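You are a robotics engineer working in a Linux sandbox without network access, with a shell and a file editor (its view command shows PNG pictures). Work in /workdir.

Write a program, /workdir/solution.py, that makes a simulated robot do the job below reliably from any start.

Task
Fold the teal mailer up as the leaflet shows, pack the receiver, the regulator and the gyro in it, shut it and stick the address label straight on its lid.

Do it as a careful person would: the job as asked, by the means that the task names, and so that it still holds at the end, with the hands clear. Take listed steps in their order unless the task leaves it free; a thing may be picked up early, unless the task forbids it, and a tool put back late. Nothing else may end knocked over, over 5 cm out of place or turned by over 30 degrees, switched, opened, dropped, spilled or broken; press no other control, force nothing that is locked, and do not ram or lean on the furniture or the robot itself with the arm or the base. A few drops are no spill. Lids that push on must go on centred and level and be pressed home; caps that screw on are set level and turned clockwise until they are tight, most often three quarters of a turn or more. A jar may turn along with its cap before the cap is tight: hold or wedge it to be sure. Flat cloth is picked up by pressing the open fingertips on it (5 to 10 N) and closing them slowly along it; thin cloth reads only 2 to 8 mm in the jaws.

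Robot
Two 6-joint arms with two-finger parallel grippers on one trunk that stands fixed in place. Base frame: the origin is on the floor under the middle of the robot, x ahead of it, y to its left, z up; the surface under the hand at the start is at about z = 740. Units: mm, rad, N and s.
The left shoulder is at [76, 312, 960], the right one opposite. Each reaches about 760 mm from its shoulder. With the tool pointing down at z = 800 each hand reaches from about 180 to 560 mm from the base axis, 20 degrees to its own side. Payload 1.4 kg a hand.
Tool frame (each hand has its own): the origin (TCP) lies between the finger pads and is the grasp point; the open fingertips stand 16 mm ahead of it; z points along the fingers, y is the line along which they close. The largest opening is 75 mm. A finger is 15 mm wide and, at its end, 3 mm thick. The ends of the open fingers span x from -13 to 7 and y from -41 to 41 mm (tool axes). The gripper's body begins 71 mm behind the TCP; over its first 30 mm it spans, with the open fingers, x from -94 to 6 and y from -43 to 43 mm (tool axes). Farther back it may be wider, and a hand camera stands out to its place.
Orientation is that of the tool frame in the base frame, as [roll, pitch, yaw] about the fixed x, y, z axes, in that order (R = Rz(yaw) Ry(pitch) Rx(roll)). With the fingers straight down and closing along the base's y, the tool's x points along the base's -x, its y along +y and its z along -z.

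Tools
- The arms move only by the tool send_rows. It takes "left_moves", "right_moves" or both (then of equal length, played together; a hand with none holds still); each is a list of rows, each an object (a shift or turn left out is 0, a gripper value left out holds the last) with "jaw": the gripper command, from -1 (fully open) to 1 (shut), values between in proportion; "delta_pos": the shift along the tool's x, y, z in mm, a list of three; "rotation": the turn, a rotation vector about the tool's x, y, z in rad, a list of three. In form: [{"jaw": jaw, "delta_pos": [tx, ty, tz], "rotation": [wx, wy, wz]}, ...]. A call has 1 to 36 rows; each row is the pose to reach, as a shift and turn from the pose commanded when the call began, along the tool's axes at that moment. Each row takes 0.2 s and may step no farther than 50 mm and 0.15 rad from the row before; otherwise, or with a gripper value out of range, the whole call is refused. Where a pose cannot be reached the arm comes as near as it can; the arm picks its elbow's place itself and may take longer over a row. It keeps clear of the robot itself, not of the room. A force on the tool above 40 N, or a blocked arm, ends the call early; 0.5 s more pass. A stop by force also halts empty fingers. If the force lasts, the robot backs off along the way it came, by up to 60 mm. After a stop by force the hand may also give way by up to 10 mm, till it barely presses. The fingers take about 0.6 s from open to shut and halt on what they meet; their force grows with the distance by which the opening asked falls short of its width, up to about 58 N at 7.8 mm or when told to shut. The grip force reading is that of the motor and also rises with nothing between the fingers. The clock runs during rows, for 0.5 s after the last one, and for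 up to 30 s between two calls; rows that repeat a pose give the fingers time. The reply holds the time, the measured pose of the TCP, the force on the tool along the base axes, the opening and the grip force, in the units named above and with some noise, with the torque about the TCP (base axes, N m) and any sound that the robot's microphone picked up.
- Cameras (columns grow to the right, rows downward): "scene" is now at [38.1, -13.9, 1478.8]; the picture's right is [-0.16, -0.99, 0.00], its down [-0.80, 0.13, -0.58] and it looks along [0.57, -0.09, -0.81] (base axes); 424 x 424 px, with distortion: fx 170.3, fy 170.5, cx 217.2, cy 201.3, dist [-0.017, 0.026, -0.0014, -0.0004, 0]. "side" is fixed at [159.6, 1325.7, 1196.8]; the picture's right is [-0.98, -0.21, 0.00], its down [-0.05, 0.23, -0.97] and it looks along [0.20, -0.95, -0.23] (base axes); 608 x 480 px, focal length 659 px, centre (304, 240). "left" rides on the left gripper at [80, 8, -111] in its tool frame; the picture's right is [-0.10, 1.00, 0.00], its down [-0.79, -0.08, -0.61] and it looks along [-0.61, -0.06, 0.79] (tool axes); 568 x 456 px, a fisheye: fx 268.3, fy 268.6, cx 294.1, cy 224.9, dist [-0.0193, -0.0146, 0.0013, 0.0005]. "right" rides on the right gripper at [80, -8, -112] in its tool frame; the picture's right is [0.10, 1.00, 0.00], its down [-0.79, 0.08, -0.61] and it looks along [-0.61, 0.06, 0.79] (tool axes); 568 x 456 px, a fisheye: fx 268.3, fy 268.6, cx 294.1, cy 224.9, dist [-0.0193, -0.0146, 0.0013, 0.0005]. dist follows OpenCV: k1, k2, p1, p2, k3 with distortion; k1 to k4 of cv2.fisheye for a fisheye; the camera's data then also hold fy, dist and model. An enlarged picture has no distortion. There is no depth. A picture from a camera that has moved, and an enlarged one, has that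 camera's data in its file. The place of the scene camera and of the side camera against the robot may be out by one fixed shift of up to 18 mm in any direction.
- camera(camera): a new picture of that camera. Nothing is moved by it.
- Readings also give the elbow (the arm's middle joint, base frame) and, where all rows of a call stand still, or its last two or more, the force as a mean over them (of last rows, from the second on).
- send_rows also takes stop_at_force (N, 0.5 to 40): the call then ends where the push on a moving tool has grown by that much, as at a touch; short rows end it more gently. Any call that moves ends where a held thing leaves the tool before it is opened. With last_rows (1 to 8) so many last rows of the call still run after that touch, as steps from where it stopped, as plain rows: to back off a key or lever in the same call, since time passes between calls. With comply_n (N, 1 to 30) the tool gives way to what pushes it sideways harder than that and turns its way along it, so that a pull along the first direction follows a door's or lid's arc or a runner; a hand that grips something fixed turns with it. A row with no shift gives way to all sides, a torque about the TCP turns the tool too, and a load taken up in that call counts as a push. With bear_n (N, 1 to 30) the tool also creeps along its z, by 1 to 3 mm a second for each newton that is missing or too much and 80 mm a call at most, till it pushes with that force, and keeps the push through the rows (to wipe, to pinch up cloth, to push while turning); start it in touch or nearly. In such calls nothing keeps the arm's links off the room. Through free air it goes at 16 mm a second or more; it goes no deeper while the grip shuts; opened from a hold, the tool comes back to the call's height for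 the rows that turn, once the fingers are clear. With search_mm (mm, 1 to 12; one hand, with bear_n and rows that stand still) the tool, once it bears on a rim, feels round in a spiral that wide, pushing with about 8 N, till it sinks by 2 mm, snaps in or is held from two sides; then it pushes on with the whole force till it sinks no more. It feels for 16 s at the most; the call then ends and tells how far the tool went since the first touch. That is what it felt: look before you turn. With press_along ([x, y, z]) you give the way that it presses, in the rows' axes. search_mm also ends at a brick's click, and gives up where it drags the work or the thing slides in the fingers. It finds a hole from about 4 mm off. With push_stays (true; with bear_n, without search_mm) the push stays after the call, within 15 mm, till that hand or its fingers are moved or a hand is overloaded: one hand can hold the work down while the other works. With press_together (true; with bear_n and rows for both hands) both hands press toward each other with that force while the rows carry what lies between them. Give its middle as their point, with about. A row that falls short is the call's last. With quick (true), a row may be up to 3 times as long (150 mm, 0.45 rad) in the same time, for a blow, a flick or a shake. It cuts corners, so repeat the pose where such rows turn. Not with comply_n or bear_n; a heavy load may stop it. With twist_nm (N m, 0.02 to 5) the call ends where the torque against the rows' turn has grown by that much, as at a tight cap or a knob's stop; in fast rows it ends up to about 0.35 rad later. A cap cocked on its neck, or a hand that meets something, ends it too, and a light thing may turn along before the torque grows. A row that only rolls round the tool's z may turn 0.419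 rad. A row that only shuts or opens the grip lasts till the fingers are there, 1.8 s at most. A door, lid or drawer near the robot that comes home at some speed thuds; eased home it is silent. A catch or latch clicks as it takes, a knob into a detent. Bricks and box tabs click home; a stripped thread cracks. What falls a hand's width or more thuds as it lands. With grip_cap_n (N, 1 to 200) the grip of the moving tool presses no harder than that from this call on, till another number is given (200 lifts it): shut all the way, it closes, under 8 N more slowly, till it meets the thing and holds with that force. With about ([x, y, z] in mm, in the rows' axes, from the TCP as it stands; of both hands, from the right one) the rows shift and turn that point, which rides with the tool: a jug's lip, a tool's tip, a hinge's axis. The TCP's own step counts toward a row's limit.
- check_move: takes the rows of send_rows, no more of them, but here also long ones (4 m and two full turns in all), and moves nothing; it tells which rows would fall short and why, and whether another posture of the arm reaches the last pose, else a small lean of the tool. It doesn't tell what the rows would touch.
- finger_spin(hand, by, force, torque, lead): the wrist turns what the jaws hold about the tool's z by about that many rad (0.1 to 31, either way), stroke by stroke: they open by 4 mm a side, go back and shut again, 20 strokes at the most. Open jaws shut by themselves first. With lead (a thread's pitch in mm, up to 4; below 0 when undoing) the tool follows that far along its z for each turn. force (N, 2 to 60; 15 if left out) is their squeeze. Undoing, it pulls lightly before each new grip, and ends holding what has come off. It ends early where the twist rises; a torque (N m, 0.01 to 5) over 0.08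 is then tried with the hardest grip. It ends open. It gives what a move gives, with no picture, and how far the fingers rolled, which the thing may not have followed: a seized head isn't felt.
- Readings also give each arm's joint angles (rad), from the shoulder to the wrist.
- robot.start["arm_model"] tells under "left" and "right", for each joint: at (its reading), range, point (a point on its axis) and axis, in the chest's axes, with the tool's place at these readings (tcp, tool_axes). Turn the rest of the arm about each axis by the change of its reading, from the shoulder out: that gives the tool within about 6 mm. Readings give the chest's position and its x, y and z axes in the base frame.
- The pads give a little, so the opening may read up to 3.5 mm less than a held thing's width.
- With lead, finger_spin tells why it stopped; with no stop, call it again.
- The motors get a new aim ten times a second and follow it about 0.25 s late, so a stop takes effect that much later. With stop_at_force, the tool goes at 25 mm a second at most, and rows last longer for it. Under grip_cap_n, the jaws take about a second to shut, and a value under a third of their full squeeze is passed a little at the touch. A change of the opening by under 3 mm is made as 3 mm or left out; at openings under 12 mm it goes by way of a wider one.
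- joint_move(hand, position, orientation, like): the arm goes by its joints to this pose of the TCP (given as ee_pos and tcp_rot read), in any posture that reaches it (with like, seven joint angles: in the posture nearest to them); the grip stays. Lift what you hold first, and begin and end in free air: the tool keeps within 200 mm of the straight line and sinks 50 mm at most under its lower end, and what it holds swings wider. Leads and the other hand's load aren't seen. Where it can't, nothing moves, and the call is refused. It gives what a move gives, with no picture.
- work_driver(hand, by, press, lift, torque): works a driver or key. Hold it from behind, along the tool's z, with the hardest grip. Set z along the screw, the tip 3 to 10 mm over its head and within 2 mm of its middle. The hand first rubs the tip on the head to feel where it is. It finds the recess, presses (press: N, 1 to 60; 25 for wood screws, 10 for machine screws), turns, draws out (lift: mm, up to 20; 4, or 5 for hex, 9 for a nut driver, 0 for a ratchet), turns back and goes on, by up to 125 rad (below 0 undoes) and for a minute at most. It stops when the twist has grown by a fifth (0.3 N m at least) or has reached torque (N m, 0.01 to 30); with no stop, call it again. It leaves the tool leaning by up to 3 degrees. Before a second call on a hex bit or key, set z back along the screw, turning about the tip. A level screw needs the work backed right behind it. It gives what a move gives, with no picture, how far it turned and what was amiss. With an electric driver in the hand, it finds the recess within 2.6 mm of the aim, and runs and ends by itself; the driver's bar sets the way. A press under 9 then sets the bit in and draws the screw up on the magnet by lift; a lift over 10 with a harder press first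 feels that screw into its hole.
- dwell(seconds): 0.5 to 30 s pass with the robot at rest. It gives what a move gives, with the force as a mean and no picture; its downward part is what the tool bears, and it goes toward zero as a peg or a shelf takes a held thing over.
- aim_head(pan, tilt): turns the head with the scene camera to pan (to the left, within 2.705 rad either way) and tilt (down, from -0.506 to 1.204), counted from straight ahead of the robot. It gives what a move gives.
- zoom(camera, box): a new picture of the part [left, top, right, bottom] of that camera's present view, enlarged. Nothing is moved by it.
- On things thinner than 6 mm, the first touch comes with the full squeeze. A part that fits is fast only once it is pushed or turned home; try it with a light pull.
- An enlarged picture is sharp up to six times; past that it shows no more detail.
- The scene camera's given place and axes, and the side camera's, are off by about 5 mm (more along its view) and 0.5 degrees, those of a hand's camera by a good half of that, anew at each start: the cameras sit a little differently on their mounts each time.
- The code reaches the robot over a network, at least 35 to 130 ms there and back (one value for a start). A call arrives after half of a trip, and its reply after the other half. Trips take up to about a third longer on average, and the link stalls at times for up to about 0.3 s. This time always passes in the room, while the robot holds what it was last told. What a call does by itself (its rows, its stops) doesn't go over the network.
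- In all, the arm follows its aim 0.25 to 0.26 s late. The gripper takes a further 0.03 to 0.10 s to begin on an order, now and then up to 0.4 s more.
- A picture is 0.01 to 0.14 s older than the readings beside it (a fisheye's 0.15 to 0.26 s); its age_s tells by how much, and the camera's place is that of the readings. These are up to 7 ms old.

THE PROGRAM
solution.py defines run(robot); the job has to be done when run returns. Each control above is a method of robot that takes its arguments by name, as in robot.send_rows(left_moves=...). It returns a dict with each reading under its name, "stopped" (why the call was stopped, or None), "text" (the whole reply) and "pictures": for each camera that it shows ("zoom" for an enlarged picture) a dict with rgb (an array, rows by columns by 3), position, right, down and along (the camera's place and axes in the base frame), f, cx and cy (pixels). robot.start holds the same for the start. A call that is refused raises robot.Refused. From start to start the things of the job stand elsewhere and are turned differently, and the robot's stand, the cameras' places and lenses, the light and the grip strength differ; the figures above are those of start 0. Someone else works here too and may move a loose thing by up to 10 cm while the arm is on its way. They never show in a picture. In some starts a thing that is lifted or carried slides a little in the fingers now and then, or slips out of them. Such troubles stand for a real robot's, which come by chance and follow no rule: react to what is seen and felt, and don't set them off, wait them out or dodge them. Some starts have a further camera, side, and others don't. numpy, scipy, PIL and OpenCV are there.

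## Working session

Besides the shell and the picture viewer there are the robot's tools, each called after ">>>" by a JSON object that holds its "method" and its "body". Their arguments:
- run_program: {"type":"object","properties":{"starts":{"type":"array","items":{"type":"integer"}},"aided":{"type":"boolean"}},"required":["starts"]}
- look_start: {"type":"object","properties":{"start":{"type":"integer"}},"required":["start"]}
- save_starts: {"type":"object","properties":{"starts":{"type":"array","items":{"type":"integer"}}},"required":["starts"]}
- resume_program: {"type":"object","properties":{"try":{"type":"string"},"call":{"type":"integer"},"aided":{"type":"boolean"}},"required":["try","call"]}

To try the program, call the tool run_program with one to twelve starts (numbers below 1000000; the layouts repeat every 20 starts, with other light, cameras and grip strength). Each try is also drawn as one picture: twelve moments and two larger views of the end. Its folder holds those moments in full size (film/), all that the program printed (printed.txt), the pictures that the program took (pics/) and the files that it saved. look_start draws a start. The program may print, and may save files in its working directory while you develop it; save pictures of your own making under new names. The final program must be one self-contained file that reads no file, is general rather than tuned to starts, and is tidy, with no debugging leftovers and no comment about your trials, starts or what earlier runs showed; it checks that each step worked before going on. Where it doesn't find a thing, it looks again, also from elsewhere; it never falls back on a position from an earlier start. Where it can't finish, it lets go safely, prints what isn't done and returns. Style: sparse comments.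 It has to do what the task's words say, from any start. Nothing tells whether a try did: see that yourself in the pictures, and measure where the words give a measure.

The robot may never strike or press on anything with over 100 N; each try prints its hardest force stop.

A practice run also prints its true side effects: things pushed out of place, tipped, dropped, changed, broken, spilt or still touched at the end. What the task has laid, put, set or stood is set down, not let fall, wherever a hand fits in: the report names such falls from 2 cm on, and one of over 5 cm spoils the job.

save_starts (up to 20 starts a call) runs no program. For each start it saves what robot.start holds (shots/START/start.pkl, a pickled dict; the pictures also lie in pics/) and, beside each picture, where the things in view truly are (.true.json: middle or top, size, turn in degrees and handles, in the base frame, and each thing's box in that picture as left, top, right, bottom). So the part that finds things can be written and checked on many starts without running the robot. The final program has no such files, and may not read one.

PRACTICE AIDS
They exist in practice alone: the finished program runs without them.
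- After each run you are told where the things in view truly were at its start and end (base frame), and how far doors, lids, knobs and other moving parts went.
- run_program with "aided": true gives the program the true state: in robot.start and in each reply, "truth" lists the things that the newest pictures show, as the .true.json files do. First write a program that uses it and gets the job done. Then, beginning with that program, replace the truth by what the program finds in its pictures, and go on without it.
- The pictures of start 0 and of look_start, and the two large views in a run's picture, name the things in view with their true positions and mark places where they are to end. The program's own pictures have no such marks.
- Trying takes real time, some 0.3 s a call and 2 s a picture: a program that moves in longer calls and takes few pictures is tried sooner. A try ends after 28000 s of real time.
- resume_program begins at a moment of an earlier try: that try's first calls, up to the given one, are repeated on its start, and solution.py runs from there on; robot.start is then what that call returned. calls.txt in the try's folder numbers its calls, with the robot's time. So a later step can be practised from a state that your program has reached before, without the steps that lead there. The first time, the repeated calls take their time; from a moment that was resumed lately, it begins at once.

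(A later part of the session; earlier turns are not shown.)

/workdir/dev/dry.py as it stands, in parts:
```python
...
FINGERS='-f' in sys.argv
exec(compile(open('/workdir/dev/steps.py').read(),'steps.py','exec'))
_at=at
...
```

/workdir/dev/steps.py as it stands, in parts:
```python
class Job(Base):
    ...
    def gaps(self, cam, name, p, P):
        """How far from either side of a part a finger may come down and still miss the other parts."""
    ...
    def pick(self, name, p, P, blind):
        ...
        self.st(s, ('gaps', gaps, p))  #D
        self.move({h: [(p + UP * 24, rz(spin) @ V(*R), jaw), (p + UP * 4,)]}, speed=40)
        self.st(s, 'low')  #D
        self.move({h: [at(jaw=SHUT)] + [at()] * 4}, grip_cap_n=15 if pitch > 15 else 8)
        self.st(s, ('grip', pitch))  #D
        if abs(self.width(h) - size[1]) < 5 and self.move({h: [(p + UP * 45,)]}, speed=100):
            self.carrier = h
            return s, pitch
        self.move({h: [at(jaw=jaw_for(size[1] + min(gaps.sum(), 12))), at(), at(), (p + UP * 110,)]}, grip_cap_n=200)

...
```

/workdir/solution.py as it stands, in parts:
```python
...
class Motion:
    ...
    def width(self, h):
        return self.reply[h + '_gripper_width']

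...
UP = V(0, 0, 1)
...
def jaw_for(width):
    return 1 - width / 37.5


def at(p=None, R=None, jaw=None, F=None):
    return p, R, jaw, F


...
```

>>> {"method": "run_program", "body": {"starts": [252,241], "aided": true}}

```text
start 252: the program ran to its end; ended at 103 s after 81 calls; force stops 0; side effects: ml receiver is still touched; picture: runs/125_start252/film.png
truly, at the start (base frame, mm): teal mailer middle [411.0, -11.0, 741.0], turned -71.0 degrees; receiver middle [618.0, 360.0, 752.0], turned -156.0 degrees; teal mailer inside top [415.0, -10.0, 743.0], turned -71.0 degrees; regulator middle [584.0, 427.0, 753.0], turned -149.0 degrees; gyro middle [652.0, 294.0, 752.0], turned -147.0 degrees; address label middle [442.0, -373.0, 815.0], turned -59.0 degrees; sunscreen middle [365.0, 585.0, 781.0], turned -100.0 degrees; label feeder middle [483.0, -348.0, 777.0], turned -59.0 degrees; stopwatch middle [364.0, 666.0, 748.0], turned -75.0 degrees; teal mailer right front ear middle [365.0, -147.0, 741.0], turned to -0.0 degrees (shut 90.0, open 0.0); teal mailer right inner wall middle [473.0, -195.0, 741.0], turned to 0.0 degrees (shut 90.0, open 0.0); field tray middle [495.0, 630.0, 755.0], turned 0.0 degrees; teal mailer right wall top middle [462.0, -163.0, 741.0], turned to 0.0 degrees (shut 90.0, open 0.0); teal mailer right outer wall middle [451.0, -129.0, 741.0], turned to -0.0 degrees (shut 90.0, open 0.0); teal mailer left inner wall middle [349.0, 173.0, 741.0], turned to 0.0 degrees (shut 90.0, open 0.0); teal mailer front wall middle [328.0, -39.0, 741.0], turned to 0.0 degrees (shut 90.0, open 0.0)
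truly, at the end (base frame, mm): teal mailer middle [411.0, -11.0, 741.0], turned -71.0 degrees; receiver middle [627.0, 335.0, 786.0], turned -155.0 degrees; teal mailer inside top [415.0, -10.0, 743.0], turned -71.0 degrees; regulator middle [584.0, 429.0, 753.0], turned -149.0 degrees; gyro middle [652.0, 296.0, 752.0], turned -147.0 degrees; address label middle [442.0, -373.0, 815.0], turned -59.0 degrees; spares tray middle [618.0, 364.0, 746.0], turned -153.0 degrees; teal mailer left lid wing middle [543.0, 144.0, 741.0], turned to 0.0 degrees (shut 90.0, open 0.0); teal mailer tuck flap middle [655.0, 71.0, 741.0], turned to -0.0 degrees (shut 90.0, open 0.0); teal mailer left back ear middle [456.0, 126.0, 741.0], turned to 0.0 degrees (shut 90.0, open 0.0); teal mailer lid middle [576.0, 45.0, 741.0], turned to -0.0 degrees (shut 90.0, open 0.0); teal mailer left inner wall middle [349.0, 173.0, 741.0], turned to 0.0 degrees (shut 90.0, open 0.0); field tray middle [495.0, 630.0, 755.0], turned 0.0 degrees; label feeder middle [483.0, -348.0, 777.0], turned -59.0 degrees; teal mailer left wall top middle [360.0, 141.0, 741.0], turned to 0.0 degrees (shut 90.0, open 0.0); teal mailer left outer wall middle [371.0, 108.0, 741.0], turned to -0.0 degrees (shut 90.0, open 0.0)
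truly, parts that move: teal mailer right front ear turns from 90 (shut) to 0 (open) degrees: -0 at the start, -0 to -0 on the way, -0 at the end; teal mailer right inner wall turns from 90 (shut) to 0 (open) degrees: 0 at the start, 0 to 0 on the way, 0 at the end; teal mailer right wall top turns from 90 (shut) to 0 (open) degrees: 0 at the start, 0 to 0 on the way, 0 at the end; teal mailer right outer wall turns from 90 (shut) to 0 (open) degrees: -0 at the start, -0 to -0 on the way, -0 at the end; teal mailer left inner wall turns from 90 (shut) to 0 (open) degrees: 0 at the start, 0 to 0 on the way, 0 at the end; teal mailer front wall turns from 90 (shut) to 0 (open) degrees: 0 at the start, 0 to 0 on the way, 0 at the end; teal mailer left wall top turns from 90 (shut) to 0 (open) degrees: 0 at the start, 0 to 0 on the way, 0 at the end; teal mailer left outer wall turns from 90 (shut) to 0 (open) degrees: -0 at the start, -0 to -0 on the way, -0 at the end

start 241: the program ran to its end; ended at 98 s after 75 calls; force stops 0; side effects: ml receiver is still touched; picture: runs/125_start241/film.png
truly, at the start (base frame, mm): teal mailer middle [237.0, 4.0, 741.0], turned -77.0 degrees; receiver middle [443.0, 393.0, 752.0], turned 61.0 degrees; teal mailer inside top [241.0, 5.0, 743.0], turned -77.0 degrees; regulator middle [510.0, 360.0, 753.0], turned 68.0 degrees; gyro middle [376.0, 426.0, 752.0], turned 70.0 degrees; address label middle [278.0, -338.0, 815.0], turned -98.0 degrees; teal mailer back wall middle [323.0, 23.0, 741.0], turned to -0.0 degrees (shut 90.0, open 0.0); teal mailer right back ear middle [346.0, -89.0, 741.0], turned to 0.0 degrees (shut 90.0, open 0.0); teal mailer front wall middle [151.0, -15.0, 741.0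], turned to -0.0 degrees (shut 90.0, open 0.0); teal mailer left back ear middle [296.0, 135.0, 741.0], turned to 0.0 degrees (shut 90.0, open 0.0); teal mailer right outer wall middle [264.0, -118.0, 741.0], turned to -0.0 degrees (shut 90.0, open 0.0); teal mailer left outer wall middle [209.0, 126.0, 741.0], turned to -0.0 degrees (shut 90.0, open 0.0); teal mailer lid middle [407.0, 42.0, 741.0], turned to -0.0 degrees (shut 90.0, open 0.0); spares tray middle [443.0, 393.0, 746.0], turned 64.0 degrees; teal mailer left lid wing middle [384.0, 145.0, 741.0], turned to 0.0 degrees (shut 90.0, open 0.0); teal mailer right wall top middle [271.0, -152.0, 741.0], turned to 0.0 degrees (shut 90.0, open 0.0)
truly, at the end (base frame, mm): teal mailer middle [237.0, 4.0, 741.0], turned -77.0 degrees; receiver middle [419.0, 404.0, 793.0], turned 59.0 degrees; teal mailer inside top [241.0, 5.0, 743.0], turned -77.0 degrees; regulator middle [510.0, 360.0, 753.0], turned 68.0 degrees; gyro middle [376.0, 427.0, 752.0], turned 69.0 degrees; address label middle [278.0, -338.0, 815.0], turned -98.0 degrees; spares tray middle [443.0, 394.0, 746.0], turned 64.0 degrees; label feeder middle [325.0, -345.0, 777.0], turned -98.0 degrees; teal mailer left lid wing middle [384.0, 145.0, 741.0], turned to 0.0 degrees (shut 90.0, open 0.0); field tray middle [345.0, 680.0, 755.0], turned 0.0 degrees; teal mailer left back ear middle [296.0, 135.0, 741.0], turned to 0.0 degrees (shut 90.0, open 0.0); teal mailer left inner wall middle [194.0, 194.0, 741.0], turned to 0.0 degrees (shut 90.0, open 0.0); sunscreen middle [215.0, 635.0, 781.0], turned -100.0 degrees; teal mailer right inner wall middle [279.0, -185.0, 741.0], turned to 0.0 degrees (shut 90.0, open 0.0); teal mailer left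 wall top middle [202.0, 160.0, 741.0], turned to 0.0 degrees (shut 90.0, open 0.0); teal mailer right wall top middle [271.0, -152.0, 741.0], turned to 0.0 degrees (shut 90.0, open 0.0)
truly, parts that move: teal mailer back wall turns from 90 (shut) to 0 (open) degrees: -0 at the start, -0 to -0 on the way, -0 at the end; teal mailer right back ear turns from 90 (shut) to 0 (open) degrees: 0 at the start, 0 to 0 on the way, 0 at the end; teal mailer front wall turns from 90 (shut) to 0 (open) degrees: -0 at the start, -0 to -0 on the way, -0 at the end; teal mailer left back ear turns from 90 (shut) to 0 (open) degrees: 0 at the start, 0 to 0 on the way, 0 at the end; teal mailer right outer wall turns from 90 (shut) to 0 (open) degrees: -0 at the start, -0 to -0 on the way, -0 at the end; teal mailer left outer wall turns from 90 (shut) to 0 (open) degrees: -0 at the start, -0 to -0 on the way, -0 at the end; teal mailer lid turns from 90 (shut) to 0 (open) degrees: -0 at the start, -0 to -0 on the way, -0 at the end; teal mailer left lid wing turns from 90 (shut) to 0 (open) degrees: 0 at the start, 0 to 0 on the way, 0 at the end
```

```bash
cd /workdir; cp dev/final_124.py solution.py; for r in runs/125_*; do echo $r; sed -n '/PICKS/,$p' $r/out.txt | cut -c1-250; done
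```

```text
runs/125_start241
PICKS
  spot green [441.  392.3 742.9] 60.6 0.78 46 0.96
  spot yellow [373.5 425.6 743.6] 69.8 0.59 35 0.9
[41] parked r tip [ 230. -401.  952.] aim [ 230. -400.  950.] F [ 1.  1. -0.] w 0.0 rece [443. 393. 752.] 61 regu [510. 360. 753.] 68 gyro [376. 426. 752.] 70 spar [443. 393. 746.] 64
[46] view l tip [439. 393. 778.] aim [441. 392. 779.] F [0. 0. 0.] w 60.2 rece [443. 393. 752.] 61 regu [510. 360. 753.] 68 gyro [376. 426. 752.] 70 spar [443. 393. 746.] 64 fiel [345. 680. 755.] 0
  spot green [443.8 396.9 739.8] 60.5 0.82 62 1.0
  spot blue [514.9 363.4 738.9] 67.2 0.65 52 1.0
  spot yellow [374.1 435.6 736.8] 70.7 0.76 47 1.0
[46] ('gaps', array([13., 13.]), array([443.8, 396.9, 739.8])) l tip [439. 393. 778.] aim [441. 392. 779.] F [0. 0. 0.] w 60.2 rece [443. 393. 752.] 61 regu [510. 360. 753.] 68 gyro [376. 426. 752.] 70 spar [443. 393. 746.] 64 fiel [345. 680. 755.] 0
[47] low l tip [444. 397. 745.] aim [444. 397. 744.] F [-1. -1.  2.] w 60.2 rece [443. 393. 752.] 61 regu [510. 360. 753.] 68 gyro [376. 426. 752.] 70 spar [443. 393. 746.] 64 fiel [345. 680. 755.] 0
[48] ('grip', 31) l tip [445. 397. 746.] aim [444. 397. 744.] F [-1. -1.  2.] w 33.8 rece [445. 392. 752.] 60 regu [510. 360. 753.] 68 gyro [376. 426. 752.] 70 spar [443. 393. 746.] 64 fiel [345. 680. 755.] 0
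HELD (-1, 31)
[49] up l tip [445. 397. 784.] aim [444. 397. 785.] F [ 2.  0. -1.] w 33.8 rece [444. 392. 790.] 60 regu [510. 360. 753.] 68 gyro [376. 426. 752.] 70 spar [443. 393. 746.] 64 fiel [345. 680. 755.] 0
[51] set l tip [418. 410. 844.] aim [416. 413. 845.] F [-0. -0. -2.] w 40.8 rece [415. 405. 752.] 59 regu [510. 360. 753.] 68 gyro [376. 426. 752.] 70 spar [443. 393. 746.] 64 fiel [345. 680. 755.] 0
  spot green [414.8 404.1 742.8] 57.9 0.75 51 0.96
  spot yellow [373.7 425.6 743.6] 70.2 0.56 33 0.87
[54] parked r tip [ 231. -401.  953.] aim [ 230. -400.  950.] F [ 0.  0. -1.] w 0.0 rece [415. 405. 752.] 59 regu [510. 360. 753.] 68 gyro [376. 426. 752.] 70 spar [443. 393. 746.] 64
[59] view l tip [414. 404. 779.] aim [415. 404. 779.] F [-1.  1.  1.] w 60.2 rece [415. 405. 752.] 59 regu [510. 360. 753.] 68 gyro [376. 426. 752.] 70 spar [443. 393. 746.] 64 fiel [345. 680. 755.] 0
  spot green [415.9 409.  739.9] 59.2 0.8 63 0.98
  spot blue [529.9 352.8 732.8] 160.1 0.69 29 0.72
  spot yellow [375.6 431.1 739.4] 70.0 0.76 52 0.91
[59] ('gaps', array([ 3.3, 13. ]), array([420. , 406.5, 739.9])) l tip [414. 404. 779.] aim [415. 404. 779.] F [-1.  1.  1.] w 60.2 rece [415. 405. 752.] 59 regu [510. 360. 753.] 68 gyro [376. 426. 752.] 70 spar [443. 393. 746.] 64 fiel [345. 680. 75
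[60] low l tip [420. 406. 745.] aim [420. 407. 744.] F [-1.  0.  3.] w 50.2 rece [415. 405. 752.] 59 regu [510. 360. 753.] 68 gyro [376. 426. 752.] 70 spar [443. 393. 746.] 64 fiel [345. 680. 755.] 0
[61] ('grip', 31) l tip [421. 407. 745.] aim [420. 407. 744.] F [-1. -1.  3.] w 33.5 rece [421. 403. 752.] 59 regu [510. 360. 753.] 68 gyro [376. 427. 752.] 70 spar [444. 393. 746.] 64 fiel [345. 680. 755.] 0
HELD (-1, 31)
[62] up l tip [423. 407. 785.] aim [420. 407. 785.] F [ 0. -0. -1.] w 33.5 rece [423. 403. 791.] 59 regu [510. 360. 753.] 68 gyro [376. 427. 752.] 70 spar [444. 393. 746.] 64 fiel [345. 680. 755.] 0
[64] set l tip [416. 411. 846.] aim [413. 411. 845.] F [-1. -0. -2.] w 40.5 rece [414. 407. 752.] 59 regu [510. 360. 753.] 68 gyro [375. 427. 752.] 69 spar [443. 394. 746.] 64 fiel [345. 680. 755.] 0
  spot green [413.3 405.3 742.7] 57.8 0.75 51 0.98
  spot yellow [373.2 426.4 743.7] 69.6 0.54 32 0.89
[67] parked r tip [ 231. -402.  953.] aim [ 230. -400.  950.] F [ 0.  1. -1.] w 0.0 rece [414. 407. 752.] 59 regu [510. 360. 753.] 68 gyro [375. 427. 752.] 69 spar [443. 394. 746.] 64
[72] view l tip [413. 405. 776.] aim [413. 405. 779.] F [0. 1. 1.] w 59.7 rece [414. 407. 752.] 59 regu [510. 360. 753.] 68 gyro [375. 427. 752.] 69 spar [443. 394. 746.] 64 fiel [345. 680. 755.] 0
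  spot green [414.6 410.8 739.6] 59.1 0.79 64 1.0
  spot blue [524.4 352.2 736.8] 160.5 0.68 28 0.74
  spot yellow [375.  432.2 739.3] 69.9 0.76 52 0.93
[72] ('gaps', array([ 2.8, 13. ]), array([419. , 408.2, 739.6])) l tip [413. 405. 776.] aim [413. 405. 779.] F [0. 1. 1.] w 59.7 rece [414. 407. 752.] 59 regu [510. 360. 753.] 68 gyro [375. 427. 752.] 69 spar [443. 394. 746.] 64 fiel [345. 680. 755.]
[73] low l tip [420. 408. 745.] aim [419. 408. 744.] F [-1.  0.  3.] w 49.7 rece [414. 407. 752.] 59 regu [510. 360. 753.] 68 gyro [375. 427. 752.] 69 spar [443. 394. 746.] 64 fiel [345. 680. 755.] 0
[74] ('grip', 31) l tip [420. 409. 746.] aim [419. 408. 744.] F [-1.  1.  2.] w 33.5 rece [419. 404. 752.] 59 regu [510. 360. 753.] 68 gyro [376. 427. 752.] 69 spar [443. 394. 746.] 64 fiel [345. 680. 755.] 0
HELD (-1, 31)
[75] up l tip [420. 409. 788.] aim [419. 408. 785.] F [-1.  0. -1.] w 33.5 rece [419. 404. 793.] 59 regu [510. 360. 753.] 68 gyro [376. 427. 752.] 69 spar [443. 394. 746.] 64 fiel [345. 680. 755.] 0
MARK 75
runs/125_start252
PICKS
  spot green [580. 410. 744.] 40.0 0.24 0 0.0
  spot green [580. 410. 744.] 40.0 0.24 0 0.0
  spot green [630.8 354.4 743.6] 24.1 0.86 60 1.0
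  spot yellow [580. 412. 744.] 30.0 0.31 0 0.0
  spot yellow [580. 412. 744.] 30.0 0.31 0 0.0
  spot yellow [665.  287.1 743.7] 31.9 0.8 50 0.88
[43] parked r tip [ 229. -400.  949.] aim [ 230. -400.  950.] F [-0. -0. -1.] w 0.0 rece [618. 360. 752.] -156 regu [584. 427. 753.] -149 gyro [652. 294. 752.] -147
[48] view l tip [629. 354. 779.] aim [631. 354. 780.] F [ 0. -0.  0.] w 59.8 rece [618. 360. 752.] -156 regu [584. 427. 753.] -149 gyro [652. 294. 752.] -147 spar [618. 360. 746.] -153 fiel [495. 630. 755.] 0
  spot green [636.5 359.  739.5] 23.9 0.72 64 0.98
  spot blue [610.8 448.  724. ] 32.9 0.71 47 0.89
  spot yellow [648.9 283.5 755.8] 123.8 0.79 31 0.69
[48] ('gaps', array([13., 13.]), array([636.5, 359. , 739.5])) l tip [629. 354. 779.] aim [631. 354. 780.] F [ 0. -0.  0.] w 59.8 rece [618. 360. 752.] -156 regu [584. 427. 753.] -149 gyro [652. 294. 752.] -147 spar [618. 360. 746.] -153 fiel [495. 6
[49] low l tip [637. 360. 746.] aim [636. 359. 744.] F [-0.  0.  0.] w 59.8 rece [618. 360. 752.] -156 regu [584. 427. 753.] -149 gyro [652. 294. 752.] -147 spar [618. 360. 746.] -153 fiel [495. 630. 755.] 0
[50] ('grip', 31) l tip [637. 360. 746.] aim [636. 359. 744.] F [-2.  0.  2.] w 33.5 rece [619. 360. 752.] -156 regu [584. 427. 753.] -149 gyro [653. 294. 752.] -147 spar [618. 361. 746.] -153 fiel [495. 630. 755.] 0
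HELD (-1, 31)
[51] up l tip [637. 360. 783.] aim [636. 359. 785.] F [-0. -1. -2.] w 33.5 rece [618. 360. 788.] -156 regu [584. 427. 753.] -149 gyro [653. 294. 752.] -147 spar [618. 361. 746.] -153 fiel [495. 630. 755.] 0
[53] set l tip [650. 330. 842.] aim [650. 329. 845.] F [ 5. -0. -0.] w 40.6 rece [631. 332. 752.] -155 regu [584. 427. 753.] -149 gyro [652. 294. 752.] -147 spar [618. 361. 746.] -153 fiel [495. 630. 755.] 0
  spot green [580. 410. 744.] 40.0 0.24 0 0.0
  spot green [580. 410. 744.] 40.0 0.24 0 0.0
  spot green [643.8 325.5 743.6] 24.4 0.81 61 1.0
  spot yellow [580. 412. 744.] 30.0 0.32 0 0.0
  spot yellow [580. 412. 744.] 30.0 0.32 0 0.0
  spot yellow [665.  287.  743.7] 32.4 0.72 50 0.88
[58] parked r tip [ 229. -401.  951.] aim [ 230. -400.  950.] F [-1.  0. -0.] w 0.0 rece [631. 332. 752.] -155 regu [584. 427. 753.] -149 gyro [652. 294. 752.] -147
[63] view l tip [645. 326. 780.] aim [644. 325. 780.] F [0. 0. 0.] w 59.5 rece [631. 332. 752.] -155 regu [584. 427. 753.] -149 gyro [652. 294. 752.] -147 spar [618. 361. 746.] -153 fiel [495. 630. 755.] 0
  spot green [649.8 330.3 739.8] 24.8 0.71 64 0.97
  spot blue [601.7 431.  739. ] 32.1 0.71 59 1.0
  spot yellow [673.6 290.8 738.5] 33.8 0.8 54 0.98
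[63] ('gaps', array([13. ,  3.7]), array([647.9, 334.5, 739.8])) l tip [645. 326. 780.] aim [644. 325. 780.] F [0. 0. 0.] w 59.5 rece [631. 332. 752.] -155 regu [584. 427. 753.] -149 gyro [652. 294. 752.] -147 spar [618. 361. 746.] -153 fiel [495. 63
[64] low l tip [648. 335. 746.] aim [648. 334. 744.] F [-0. -0.  1.] w 50.5 rece [631. 332. 752.] -155 regu [584. 427. 753.] -149 gyro [652. 294. 752.] -147 spar [618. 361. 746.] -153 fiel [495. 630. 755.] 0
[65] ('grip', 31) l tip [650. 335. 746.] aim [648. 334. 744.] F [-2. -0.  1.] w 33.5 rece [631. 334. 752.] -155 regu [584. 428. 753.] -149 gyro [652. 295. 752.] -147 spar [618. 362. 746.] -153 fiel [495. 630. 755.] 0
HELD (-1, 31)
[66] up l tip [647. 336. 783.] aim [648. 334. 785.] F [ 3. -0. -1.] w 33.5 rece [628. 335. 788.] -155 regu [584. 428. 753.] -149 gyro [652. 295. 752.] -147 spar [618. 362. 746.] -153 fiel [495. 630. 755.] 0
[68] set l tip [652. 330. 842.] aim [650. 329. 845.] F [ 5. -0.  0.] w 40.6 rece [631. 332. 752.] -155 regu [584. 428. 753.] -149 gyro [652. 295. 752.] -147 spar [618. 362. 746.] -153 fiel [495. 630. 755.] 0
  spot green [580. 410. 744.] 40.0 0.24 0 0.0
  spot green [580. 410. 744.] 40.0 0.24 0 0.0
  spot green [643.1 325.9 743.7] 25.0 0.82 62 1.0
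  spot yellow [580. 412. 744.] 40.0 0.32 0 0.0
  spot yellow [580. 412. 744.] 40.0 0.32 0 0.0
  spot yellow [665.  287.9 743.6] 32.4 0.74 51 0.84
[73] parked r tip [ 230. -402.  952.] aim [ 230. -400.  950.] F [-1. -0. -0.] w 0.0 rece [631. 332. 752.] -155 regu [584. 428. 753.] -149 gyro [652. 295. 752.] -147
[78] view l tip [642. 327. 780.] aim [643. 326. 780.] F [-1.  1.  0.] w 59.8 rece [631. 332. 752.] -155 regu [584. 428. 753.] -149 gyro [652. 295. 752.] -147 spar [618. 362. 746.] -153 fiel [495. 630. 755.] 0
  spot green [648.7 330.6 739.9] 25.4 0.7 63 0.98
  spot blue [602.2 433.3 738.1] 32.5 0.71 56 1.0
  spot yellow [672.8 291.6 739. ] 33.7 0.8 54 0.96
[78] ('gaps', array([13. ,  3.6]), array([646.7, 334.9, 739.9])) l tip [642. 327. 780.] aim [643. 326. 780.] F [-1.  1.  0.] w 59.8 rece [631. 332. 752.] -155 regu [584. 428. 753.] -149 gyro [652. 295. 752.] -147 spar [618. 362. 746.] -153 fiel [495.
[79] low l tip [648. 335. 746.] aim [647. 335. 744.] F [-0.  0.  2.] w 50.8 rece [631. 332. 752.] -155 regu [584. 428. 753.] -149 gyro [652. 295. 752.] -147 spar [618. 362. 746.] -153 fiel [495. 630. 755.] 0
[80] ('grip', 31) l tip [649. 335. 746.] aim [647. 335. 744.] F [-1.  0.  2.] w 33.5 rece [630. 334. 752.] -155 regu [584. 429. 753.] -149 gyro [652. 296. 752.] -147 spar [618. 364. 746.] -153 fiel [495. 630. 755.] 0
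HELD (-1, 31)
[81] up l tip [646. 336. 782.] aim [647. 335. 785.] F [ 2. -0. -1.] w 33.5 rece [627. 335. 786.] -155 regu [584. 429. 753.] -149 gyro [652. 296. 752.] -147 spar [618. 364. 746.] -153 fiel [495. 630. 755.] 0
MARK 81
```

```bash
cd /workdir; python3 - <<'E'
s=open('dev/steps.py').read()
a='''[at(jaw=jaw_for(size[1] + min(gaps.sum(), 12))), at(), at(), (p + UP * 110,)]'''
assert a in s
s=s.replace(a,'''[at(jaw=jaw_for(np.clip(self.width(h), 5, 65) + 9)), at(), at(), (p + UP * 110,)]''')
open('dev/steps.py','w').write(s)
E
./build; diff dev/final_124.py solution.py; cp solution.py dev/final_126.py; python3 -m py_compile solution.py; cat runs/124_start252/pics/262_left.json; echo; for f in $(ls runs/125_start252/pics/*_left.json | tail -3); do cat $f; echo; done; ls runs | grep -E "start(28[0-9]|29[0-9])$"
```

```text
1273a1274,1284
>     def gaps(self, cam, name, p, P):
>         """How far from either side of a part a finger may come down and still miss the other parts."""
>         beside = [V(-999, 999)]
>         for other, (colour, size, _) in PARTS.items():
>             found = other != name and self.spot(cam, colour, block(*size), p, 120, rise=7)
>             if found and abs(found[0][2] - p[2]) < 10:
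>                 rim = (found[0] + block(*size)[0] @ found[1].T - p) @ P
>                 beside.append(rim[np.abs(rim[:, 0]) < 14, 1])
>         y = np.concatenate(beside)
>         return np.clip((V(y[y > 0].min(), -y[y < 0].max()) - PARTS[name][1][1] / 2 - 5) / 2, 2, 13)
> 
1291c1302,1303
<             found = self.spot(self.hand_view(h), colour, block(*size), p, 120, rise=7) or (blind and (p - 4 * UP, P))
---
>             cam = self.hand_view(h)
>             found = self.spot(cam, colour, block(*size), p, 120, rise=7) or (blind and (p - 4 * UP, P))
1298c1310,1312
<         self.move({h: [(p + UP * 24, rz(spin) @ V(*R)), (p + UP * 4,)]}, speed=40)
---
>         gaps = self.gaps(cam, name, p, P)
>         p, jaw = p + P[:, 1] * (gaps[0] - gaps[1]) / 2, jaw_for(size[1] + gaps.sum())
>         self.move({h: [(p + UP * 24, rz(spin) @ V(*R), jaw), (p + UP * 4,)]}, speed=40)
1303c1317
<         self.move({h: [at(jaw=jaw_for(size[1] + 26)), at(), at(), (p + UP * 110,)]}, grip_cap_n=200)
---
>         self.move({h: [at(jaw=jaw_for(np.clip(self.width(h), 5, 65) + 9)), at(), at(), (p + UP * 110,)]}, grip_cap_n=200)
{"position": [496.9, 309.7, 848.8], "right": [-0.3075, 0.9484, 0.078], "down": [0.4241, 0.0632, 0.9034], "along": [0.8518, 0.3109, -0.4216], "f": 268.3, "cx": 294.1, "cy": 224.9, "fy": 268.6, "dist": [-0.0193, -0.0146, 0.0013, 0.0005], "model": "fisheye", "age_s": 0.209}
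{"position": [494.7, 310.5, 850.6], "right": [-0.3071, 0.9487, 0.0757], "down": [0.4192, 0.0635, 0.9057], "along": [0.8544, 0.3098, -0.4171], "f": 268.3, "cx": 294.1, "cy": 224.9, "fy": 268.6, "dist": [-0.0193, -0.0146, 0.0013, 0.0005], "model": "fisheye", "age_s": 0.211}
{"position": [510.7, 282.4, 850.9], "right": [-0.311, 0.9472, 0.0781], "down": [0.4219, 0.064, 0.9044], "along": [0.8517, 0.3143, -0.4194], "f": 268.3, "cx": 294.1, "cy": 224.9, "fy": 268.6, "dist": [-0.0193, -0.0146, 0.0013, 0.0005], "model": "fisheye", "age_s": 0.196}
{"position": [508.0, 281.8, 850.0], "right": [-0.3205, 0.9441, 0.0771], "down": [0.4137, 0.0663, 0.908], "along": [0.8521, 0.323, -0.4118], "f": 268.3, "cx": 294.1, "cy": 224.9, "fy": 268.6, "dist": [-0.0193, -0.0146, 0.0013, 0.0005], "model": "fisheye", "age_s": 0.198}
```

>>> {"method": "run_program", "body": {"starts": [281,283,284,285,286,287,289,290,292,296,297,299]}}

```text
start 281: the program ran to its end; ended at 810 s after 380 calls; force stops 0; side effects: none; picture: runs/126_start281/film.png
truly, at the start (base frame, mm): teal mailer middle [237.0, 4.0, 741.0], turned -77.0 degrees; receiver middle [443.0, 393.0, 752.0], turned 61.0 degrees; teal mailer inside top [241.0, 5.0, 743.0], turned -77.0 degrees; regulator middle [510.0, 360.0, 753.0], turned 68.0 degrees; gyro middle [376.0, 426.0, 752.0], turned 70.0 degrees; address label middle [278.0, -338.0, 815.0], turned -98.0 degrees; teal mailer back wall middle [323.0, 23.0, 741.0], turned to -0.0 degrees (shut 90.0, open 0.0); teal mailer right back ear middle [346.0, -89.0, 741.0], turned to 0.0 degrees (shut 90.0, open 0.0); teal mailer right outer wall middle [264.0, -118.0, 741.0], turned to -0.0 degrees (shut 90.0, open 0.0); teal mailer front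 wall middle [151.0, -15.0, 741.0], turned to -0.0 degrees (shut 90.0, open 0.0); teal mailer right wall top middle [271.0, -152.0, 741.0], turned to 0.0 degrees (shut 90.0, open 0.0); teal mailer lid middle [407.0, 42.0, 741.0], turned to -0.0 degrees (shut 90.0, open 0.0); teal mailer left back ear middle [296.0, 135.0, 741.0], turned to 0.0 degrees (shut 90.0, open 0.0); teal mailer right front ear middle [177.0, -127.0, 741.0], turned to -0.0 degrees (shut 90.0, open 0.0); teal mailer left outer wall middle [209.0, 126.0, 741.0], turned to -0.0 degrees (shut 90.0, open 0.0); teal mailer left inner wall middle [194.0, 194.0, 741.0], turned to 0.0 degrees (shut 90.0, open 0.0)
truly, at the end (base frame, mm): teal mailer middle [374.0, 1.0, 741.0], turned -91.0 degrees; receiver middle [367.0, 2.0, 751.0], turned -1.0 degrees; teal mailer inside top [378.0, 1.0, 743.0], turned -91.0 degrees; regulator middle [369.0, 50.0, 752.0], turned -1.0 degrees; gyro middle [366.0, -46.0, 751.0], turned -1.0 degrees; address label middle [373.0, -2.0, 804.0], turned -92.0 degrees; label feeder middle [326.0, -346.0, 777.0], turned -99.0 degrees; sunscreen middle [215.0, 635.0, 781.0], turned -100.0 degrees; spares tray middle [442.0, 395.0, 746.0], turned 64.0 degrees; teal mailer right wall top middle [372.0, -90.0, 804.0], turned to 92.7 degrees (shut 90.0, open 0.0); field tray middle [345.0, 680.0, 755.0], turned 0.0 degrees; teal mailer left wall top middle [376.0, 91.0, 804.0], turned to 92.8 degrees (shut 90.0, open 0.0); teal mailer right front ear middle [341.0, -89.0, 772.0], turned to 89.5 degrees (shut 90.0, open 0.0); teal mailer left front ear middle [344.0, 91.0, 772.0], turned to 90.0 degrees (shut 90.0, open 0.0); stopwatch middle [214.0, 716.0, 748.0], turned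 -75.0 degrees; teal mailer right outer wall middle [372.0, -93.0, 773.0], turned to 89.6 degrees (shut 90.0, open 0.0)
truly, parts that move: teal mailer back wall turns from 90 (shut) to 0 (open) degrees: -0 at the start, -0 to 149.1 on the way, 91 at the end; teal mailer right back ear turns from 90 (shut) to 0 (open) degrees: 0 at the start, -30.4 to 172 on the way, 89.5 at the end; teal mailer right outer wall turns from 90 (shut) to 0 (open) degrees: -0 at the start, -0 to 90.7 on the way, 89.6 at the end; teal mailer front wall turns from 90 (shut) to 0 (open) degrees: -0 at the start, -0 to 136.6 on the way, 89.3 at the end; teal mailer right wall top turns from 90 (shut) to 0 (open) degrees: 0 at the start, 0 to 98.3 on the way, 92.7 at the end; teal mailer lid turns from 90 (shut) to 0 (open) degrees: -0 at the start, -12.3 to 91.4 on the way, 91.4 at the end; teal mailer left back ear turns from 90 (shut) to 0 (open) degrees: 0 at the start, -12.6 to 155.5 on the way, 89.5 at the end; teal mailer right front ear turns from 90 (shut) to 0 (open) degrees: -0 at the start, -3.9 to 171 on the way, 89.5 at the end
The mailer is folded, packed, shut and labelled.

start 283: the program ran to its end; ended at 816 s after 378 calls; force stops 0; side effects: none; picture: runs/126_start283/film.png
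truly, at the start (base frame, mm): teal mailer middle [259.0, 39.0, 741.0], turned -109.0 degrees; receiver middle [484.0, 353.0, 752.0], turned 71.0 degrees; teal mailer inside top [263.0, 38.0, 743.0], turned -109.0 degrees; regulator middle [556.0, 332.0, 753.0], turned 78.0 degrees; gyro middle [412.0, 373.0, 752.0], turned 80.0 degrees; address label middle [272.0, -309.0, 815.0], turned -116.0 degrees; teal mailer left inner wall middle [323.0, 223.0, 741.0], turned to 0.0 degrees (shut 90.0, open 0.0); teal mailer left wall top middle [312.0, 190.0, 741.0], turned to 0.0 degrees (shut 90.0, open 0.0); teal mailer right outer wall middle [218.0, -79.0, 741.0], turned to -0.0 degrees (shut 90.0, open 0.0); teal mailer right back ear middle [304.0, -98.0, 741.0], turned to 0.0 degrees (shut 90.0, open 0.0); teal mailer back wall middle [343.0, 10.0, 741.0], turned to -0.0 degrees (shut 90.0, open 0.0); teal mailer right wall top middle [207.0, -112.0, 741.0], turned to 0.0 degrees (shut 90.0, open 0.0); teal mailer left outer wall middle [301.0, 157.0, 741.0], turned to -0.0 degrees (shut 90.0, open 0.0); spares tray middle [484.0, 353.0, 746.0], turned 74.0 degrees; teal mailer left front ear middle [215.0, 176.0, 741.0], turned to -0.0 degrees (shut 90.0, open 0.0); teal mailer right front ear middle [140.0, -41.0, 741.0], turned to -0.0 degrees (shut 90.0, open 0.0)
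truly, at the end (base frame, mm): teal mailer middle [377.0, 23.0, 741.0], turned -85.0 degrees; receiver middle [370.0, 25.0, 751.0], turned 5.0 degrees; teal mailer inside top [381.0, 24.0, 743.0], turned -85.0 degrees; regulator middle [369.0, 73.0, 752.0], turned 5.0 degrees; gyro middle [376.0, -23.0, 751.0], turned 5.0 degrees; address label middle [379.0, 21.0, 804.0], turned -85.0 degrees; label feeder middle [315.0, -330.0, 777.0], turned -116.0 degrees; sunscreen middle [215.0, 635.0, 781.0], turned -100.0 degrees; spares tray middle [482.0, 354.0, 746.0], turned 74.0 degrees; teal mailer left wall top middle [370.0, 113.0, 804.0], turned to 92.9 degrees (shut 90.0, open 0.0); teal mailer left front ear middle [338.0, 110.0, 772.0], turned to 90.0 degrees (shut 90.0, open 0.0); teal mailer left outer wall middle [370.0, 117.0, 773.0], turned to 89.6 degrees (shut 90.0, open 0.0); teal mailer left inner wall middle [370.0, 109.0, 773.0], turned to 86.4 degrees (shut 90.0, open 0.0); field tray middle [345.0, 680.0, 755.0], turned 0.0 degrees; teal mailer left lid wing middle [372.0, 102.0, 779.0], turned to 97.4 degrees (shut 90.0, open 0.0); stopwatch middle [214.0, 716.0, 748.0], turned -75.0 degrees
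truly, parts that move: teal mailer left inner wall turns from 90 (shut) to 0 (open) degrees: 0 at the start, 0 to 108.4 on the way, 86.4 at the end; teal mailer left wall top turns from 90 (shut) to 0 (open) degrees: 0 at the start, -0.3 to 97.9 on the way, 92.9 at the end; teal mailer right outer wall turns from 90 (shut) to 0 (open) degrees: -0 at the start, -0 to 90.7 on the way, 89.6 at the end; teal mailer right back ear turns from 90 (shut) to 0 (open) degrees: 0 at the start, -29.4 to 171.7 on the way, 89.5 at the end; teal mailer back wall turns from 90 (shut) to 0 (open) degrees: -0 at the start, -0 to 148.8 on the way, 91 at the end; teal mailer right wall top turns from 90 (shut) to 0 (open) degrees: 0 at the start, 0 to 98.1 on the way, 91.7 at the end; teal mailer left outer wall turns from 90 (shut) to 0 (open) degrees: -0 at the start, -0.2 to 90.7 on the way, 89.6 at the end; teal mailer left front ear turns from 90 (shut) to 0 (open) degrees: -0 at the start, -3.6 to 171.4 on the way, 90 at the end
The mailer is folded, packed, shut and labelled.

start 284: the program ran to its end; ended at 828 s after 384 calls; force stops 0; side effects: none; picture: runs/126_start284/film.png
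truly, at the start (base frame, mm): teal mailer middle [258.0, -112.0, 741.0], turned -104.0 degrees; receiver middle [343.0, 270.0, 752.0], turned -10.0 degrees; teal mailer inside top [262.0, -113.0, 743.0], turned -104.0 degrees; regulator middle [335.0, 195.0, 753.0], turned -3.0 degrees; gyro middle [351.0, 345.0, 752.0], turned -1.0 degrees; address label middle [328.0, -466.0, 815.0], turned -94.0 degrees; teal mailer back wall middle [343.0, -134.0, 741.0], turned to -0.0 degrees (shut 90.0, open 0.0); teal mailer lid middle [427.0, -155.0, 741.0], turned to -0.0 degrees (shut 90.0, open 0.0); teal mailer right back ear middle [314.0, -245.0, 741.0], turned to 0.0 degrees (shut 90.0, open 0.0); teal mailer right lid wing middle [401.0, -257.0, 741.0], turned to 0.0 degrees (shut 90.0, open 0.0); teal mailer right outer wall middle [227.0, -234.0, 741.0], turned to -0.0 degrees (shut 90.0, open 0.0); teal mailer left back ear middle [370.0, -22.0, 741.0], turned to 0.0 degrees (shut 90.0, open 0.0); teal mailer tuck flap middle [507.0, -176.0, 741.0], turned to -0.0 degrees (shut 90.0, open 0.0); teal mailer left lid wing middle [453.0, -53.0, 741.0], turned to 0.0 degrees (shut 90.0, open 0.0); teal mailer left inner wall middle [306.0, 76.0, 741.0], turned to 0.0 degrees (shut 90.0, open 0.0); teal mailer right wall top middle [219.0, -267.0, 741.0], turned to 0.0 degrees (shut 90.0, open 0.0)
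truly, at the end (base frame, mm): teal mailer middle [380.0, -8.0, 741.0], turned -86.0 degrees; receiver middle [371.0, -8.0, 751.0], turned 2.0 degrees; teal mailer inside top [384.0, -8.0, 743.0], turned -86.0 degrees; regulator middle [368.0, 40.0, 752.0], turned 2.0 degrees; gyro middle [371.0, -56.0, 751.0], turned 2.0 degrees; address label middle [382.0, -11.0, 804.0], turned -87.0 degrees; sunscreen middle [215.0, 485.0, 781.0], turned -100.0 degrees; label feeder middle [375.0, -470.0, 777.0], turned -94.0 degrees; stopwatch middle [214.0, 566.0, 748.0], turned -75.0 degrees; field tray middle [345.0, 530.0, 755.0], turned 0.0 degrees; spares tray middle [345.0, 271.0, 746.0], turned -7.0 degrees; teal mailer right wall top middle [386.0, -98.0, 804.0], turned to 92.0 degrees (shut 90.0, open 0.0); teal mailer left wall top middle [374.0, 82.0, 804.0], turned to 92.7 degrees (shut 90.0, open 0.0); teal mailer right outer wall middle [387.0, -102.0, 773.0], turned to 89.6 degrees (shut 90.0, open 0.0); teal mailer left front ear middle [342.0, 79.0, 772.0], turned to 89.7 degrees (shut 90.0, open 0.0); teal mailer right inner wall middle [386.0, -95.0, 773.0], turned to 87.4 degrees (shut 90.0, open 0.0)
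truly, parts that move: teal mailer back wall turns from 90 (shut) to 0 (open) degrees: -0 at the start, -0 to 148.6 on the way, 91.1 at the end; teal mailer lid turns from 90 (shut) to 0 (open) degrees: -0 at the start, -8.5 to 91.3 on the way, 91.3 at the end; teal mailer right back ear turns from 90 (shut) to 0 (open) degrees: 0 at the start, -28.6 to 167.6 on the way, 89.5 at the end; teal mailer right lid wing turns from 90 (shut) to 0 (open) degrees: 0 at the start, -28.8 to 172 on the way, 97.5 at the end; teal mailer right outer wall turns from 90 (shut) to 0 (open) degrees: -0 at the start, -0 to 90.6 on the way, 89.6 at the end; teal mailer left back ear turns from 90 (shut) to 0 (open) degrees: 0 at the start, -11.9 to 149.3 on the way, 89.5 at the end; teal mailer tuck flap turns from 90 (shut) to 0 (open) degrees: -0 at the start, -1.8 to 115.6 on the way, 88.3 at the end; teal mailer left lid wing turns from 90 (shut) to 0 (open) degrees: 0 at the start, 0 to 172 on the way, 97.6 at the end
The mailer is folded, packed, shut and labelled.

start 285: the program ran to its end; ended at 808 s after 387 calls; force stops 0; side effects: none; picture: runs/126_start285/film.png
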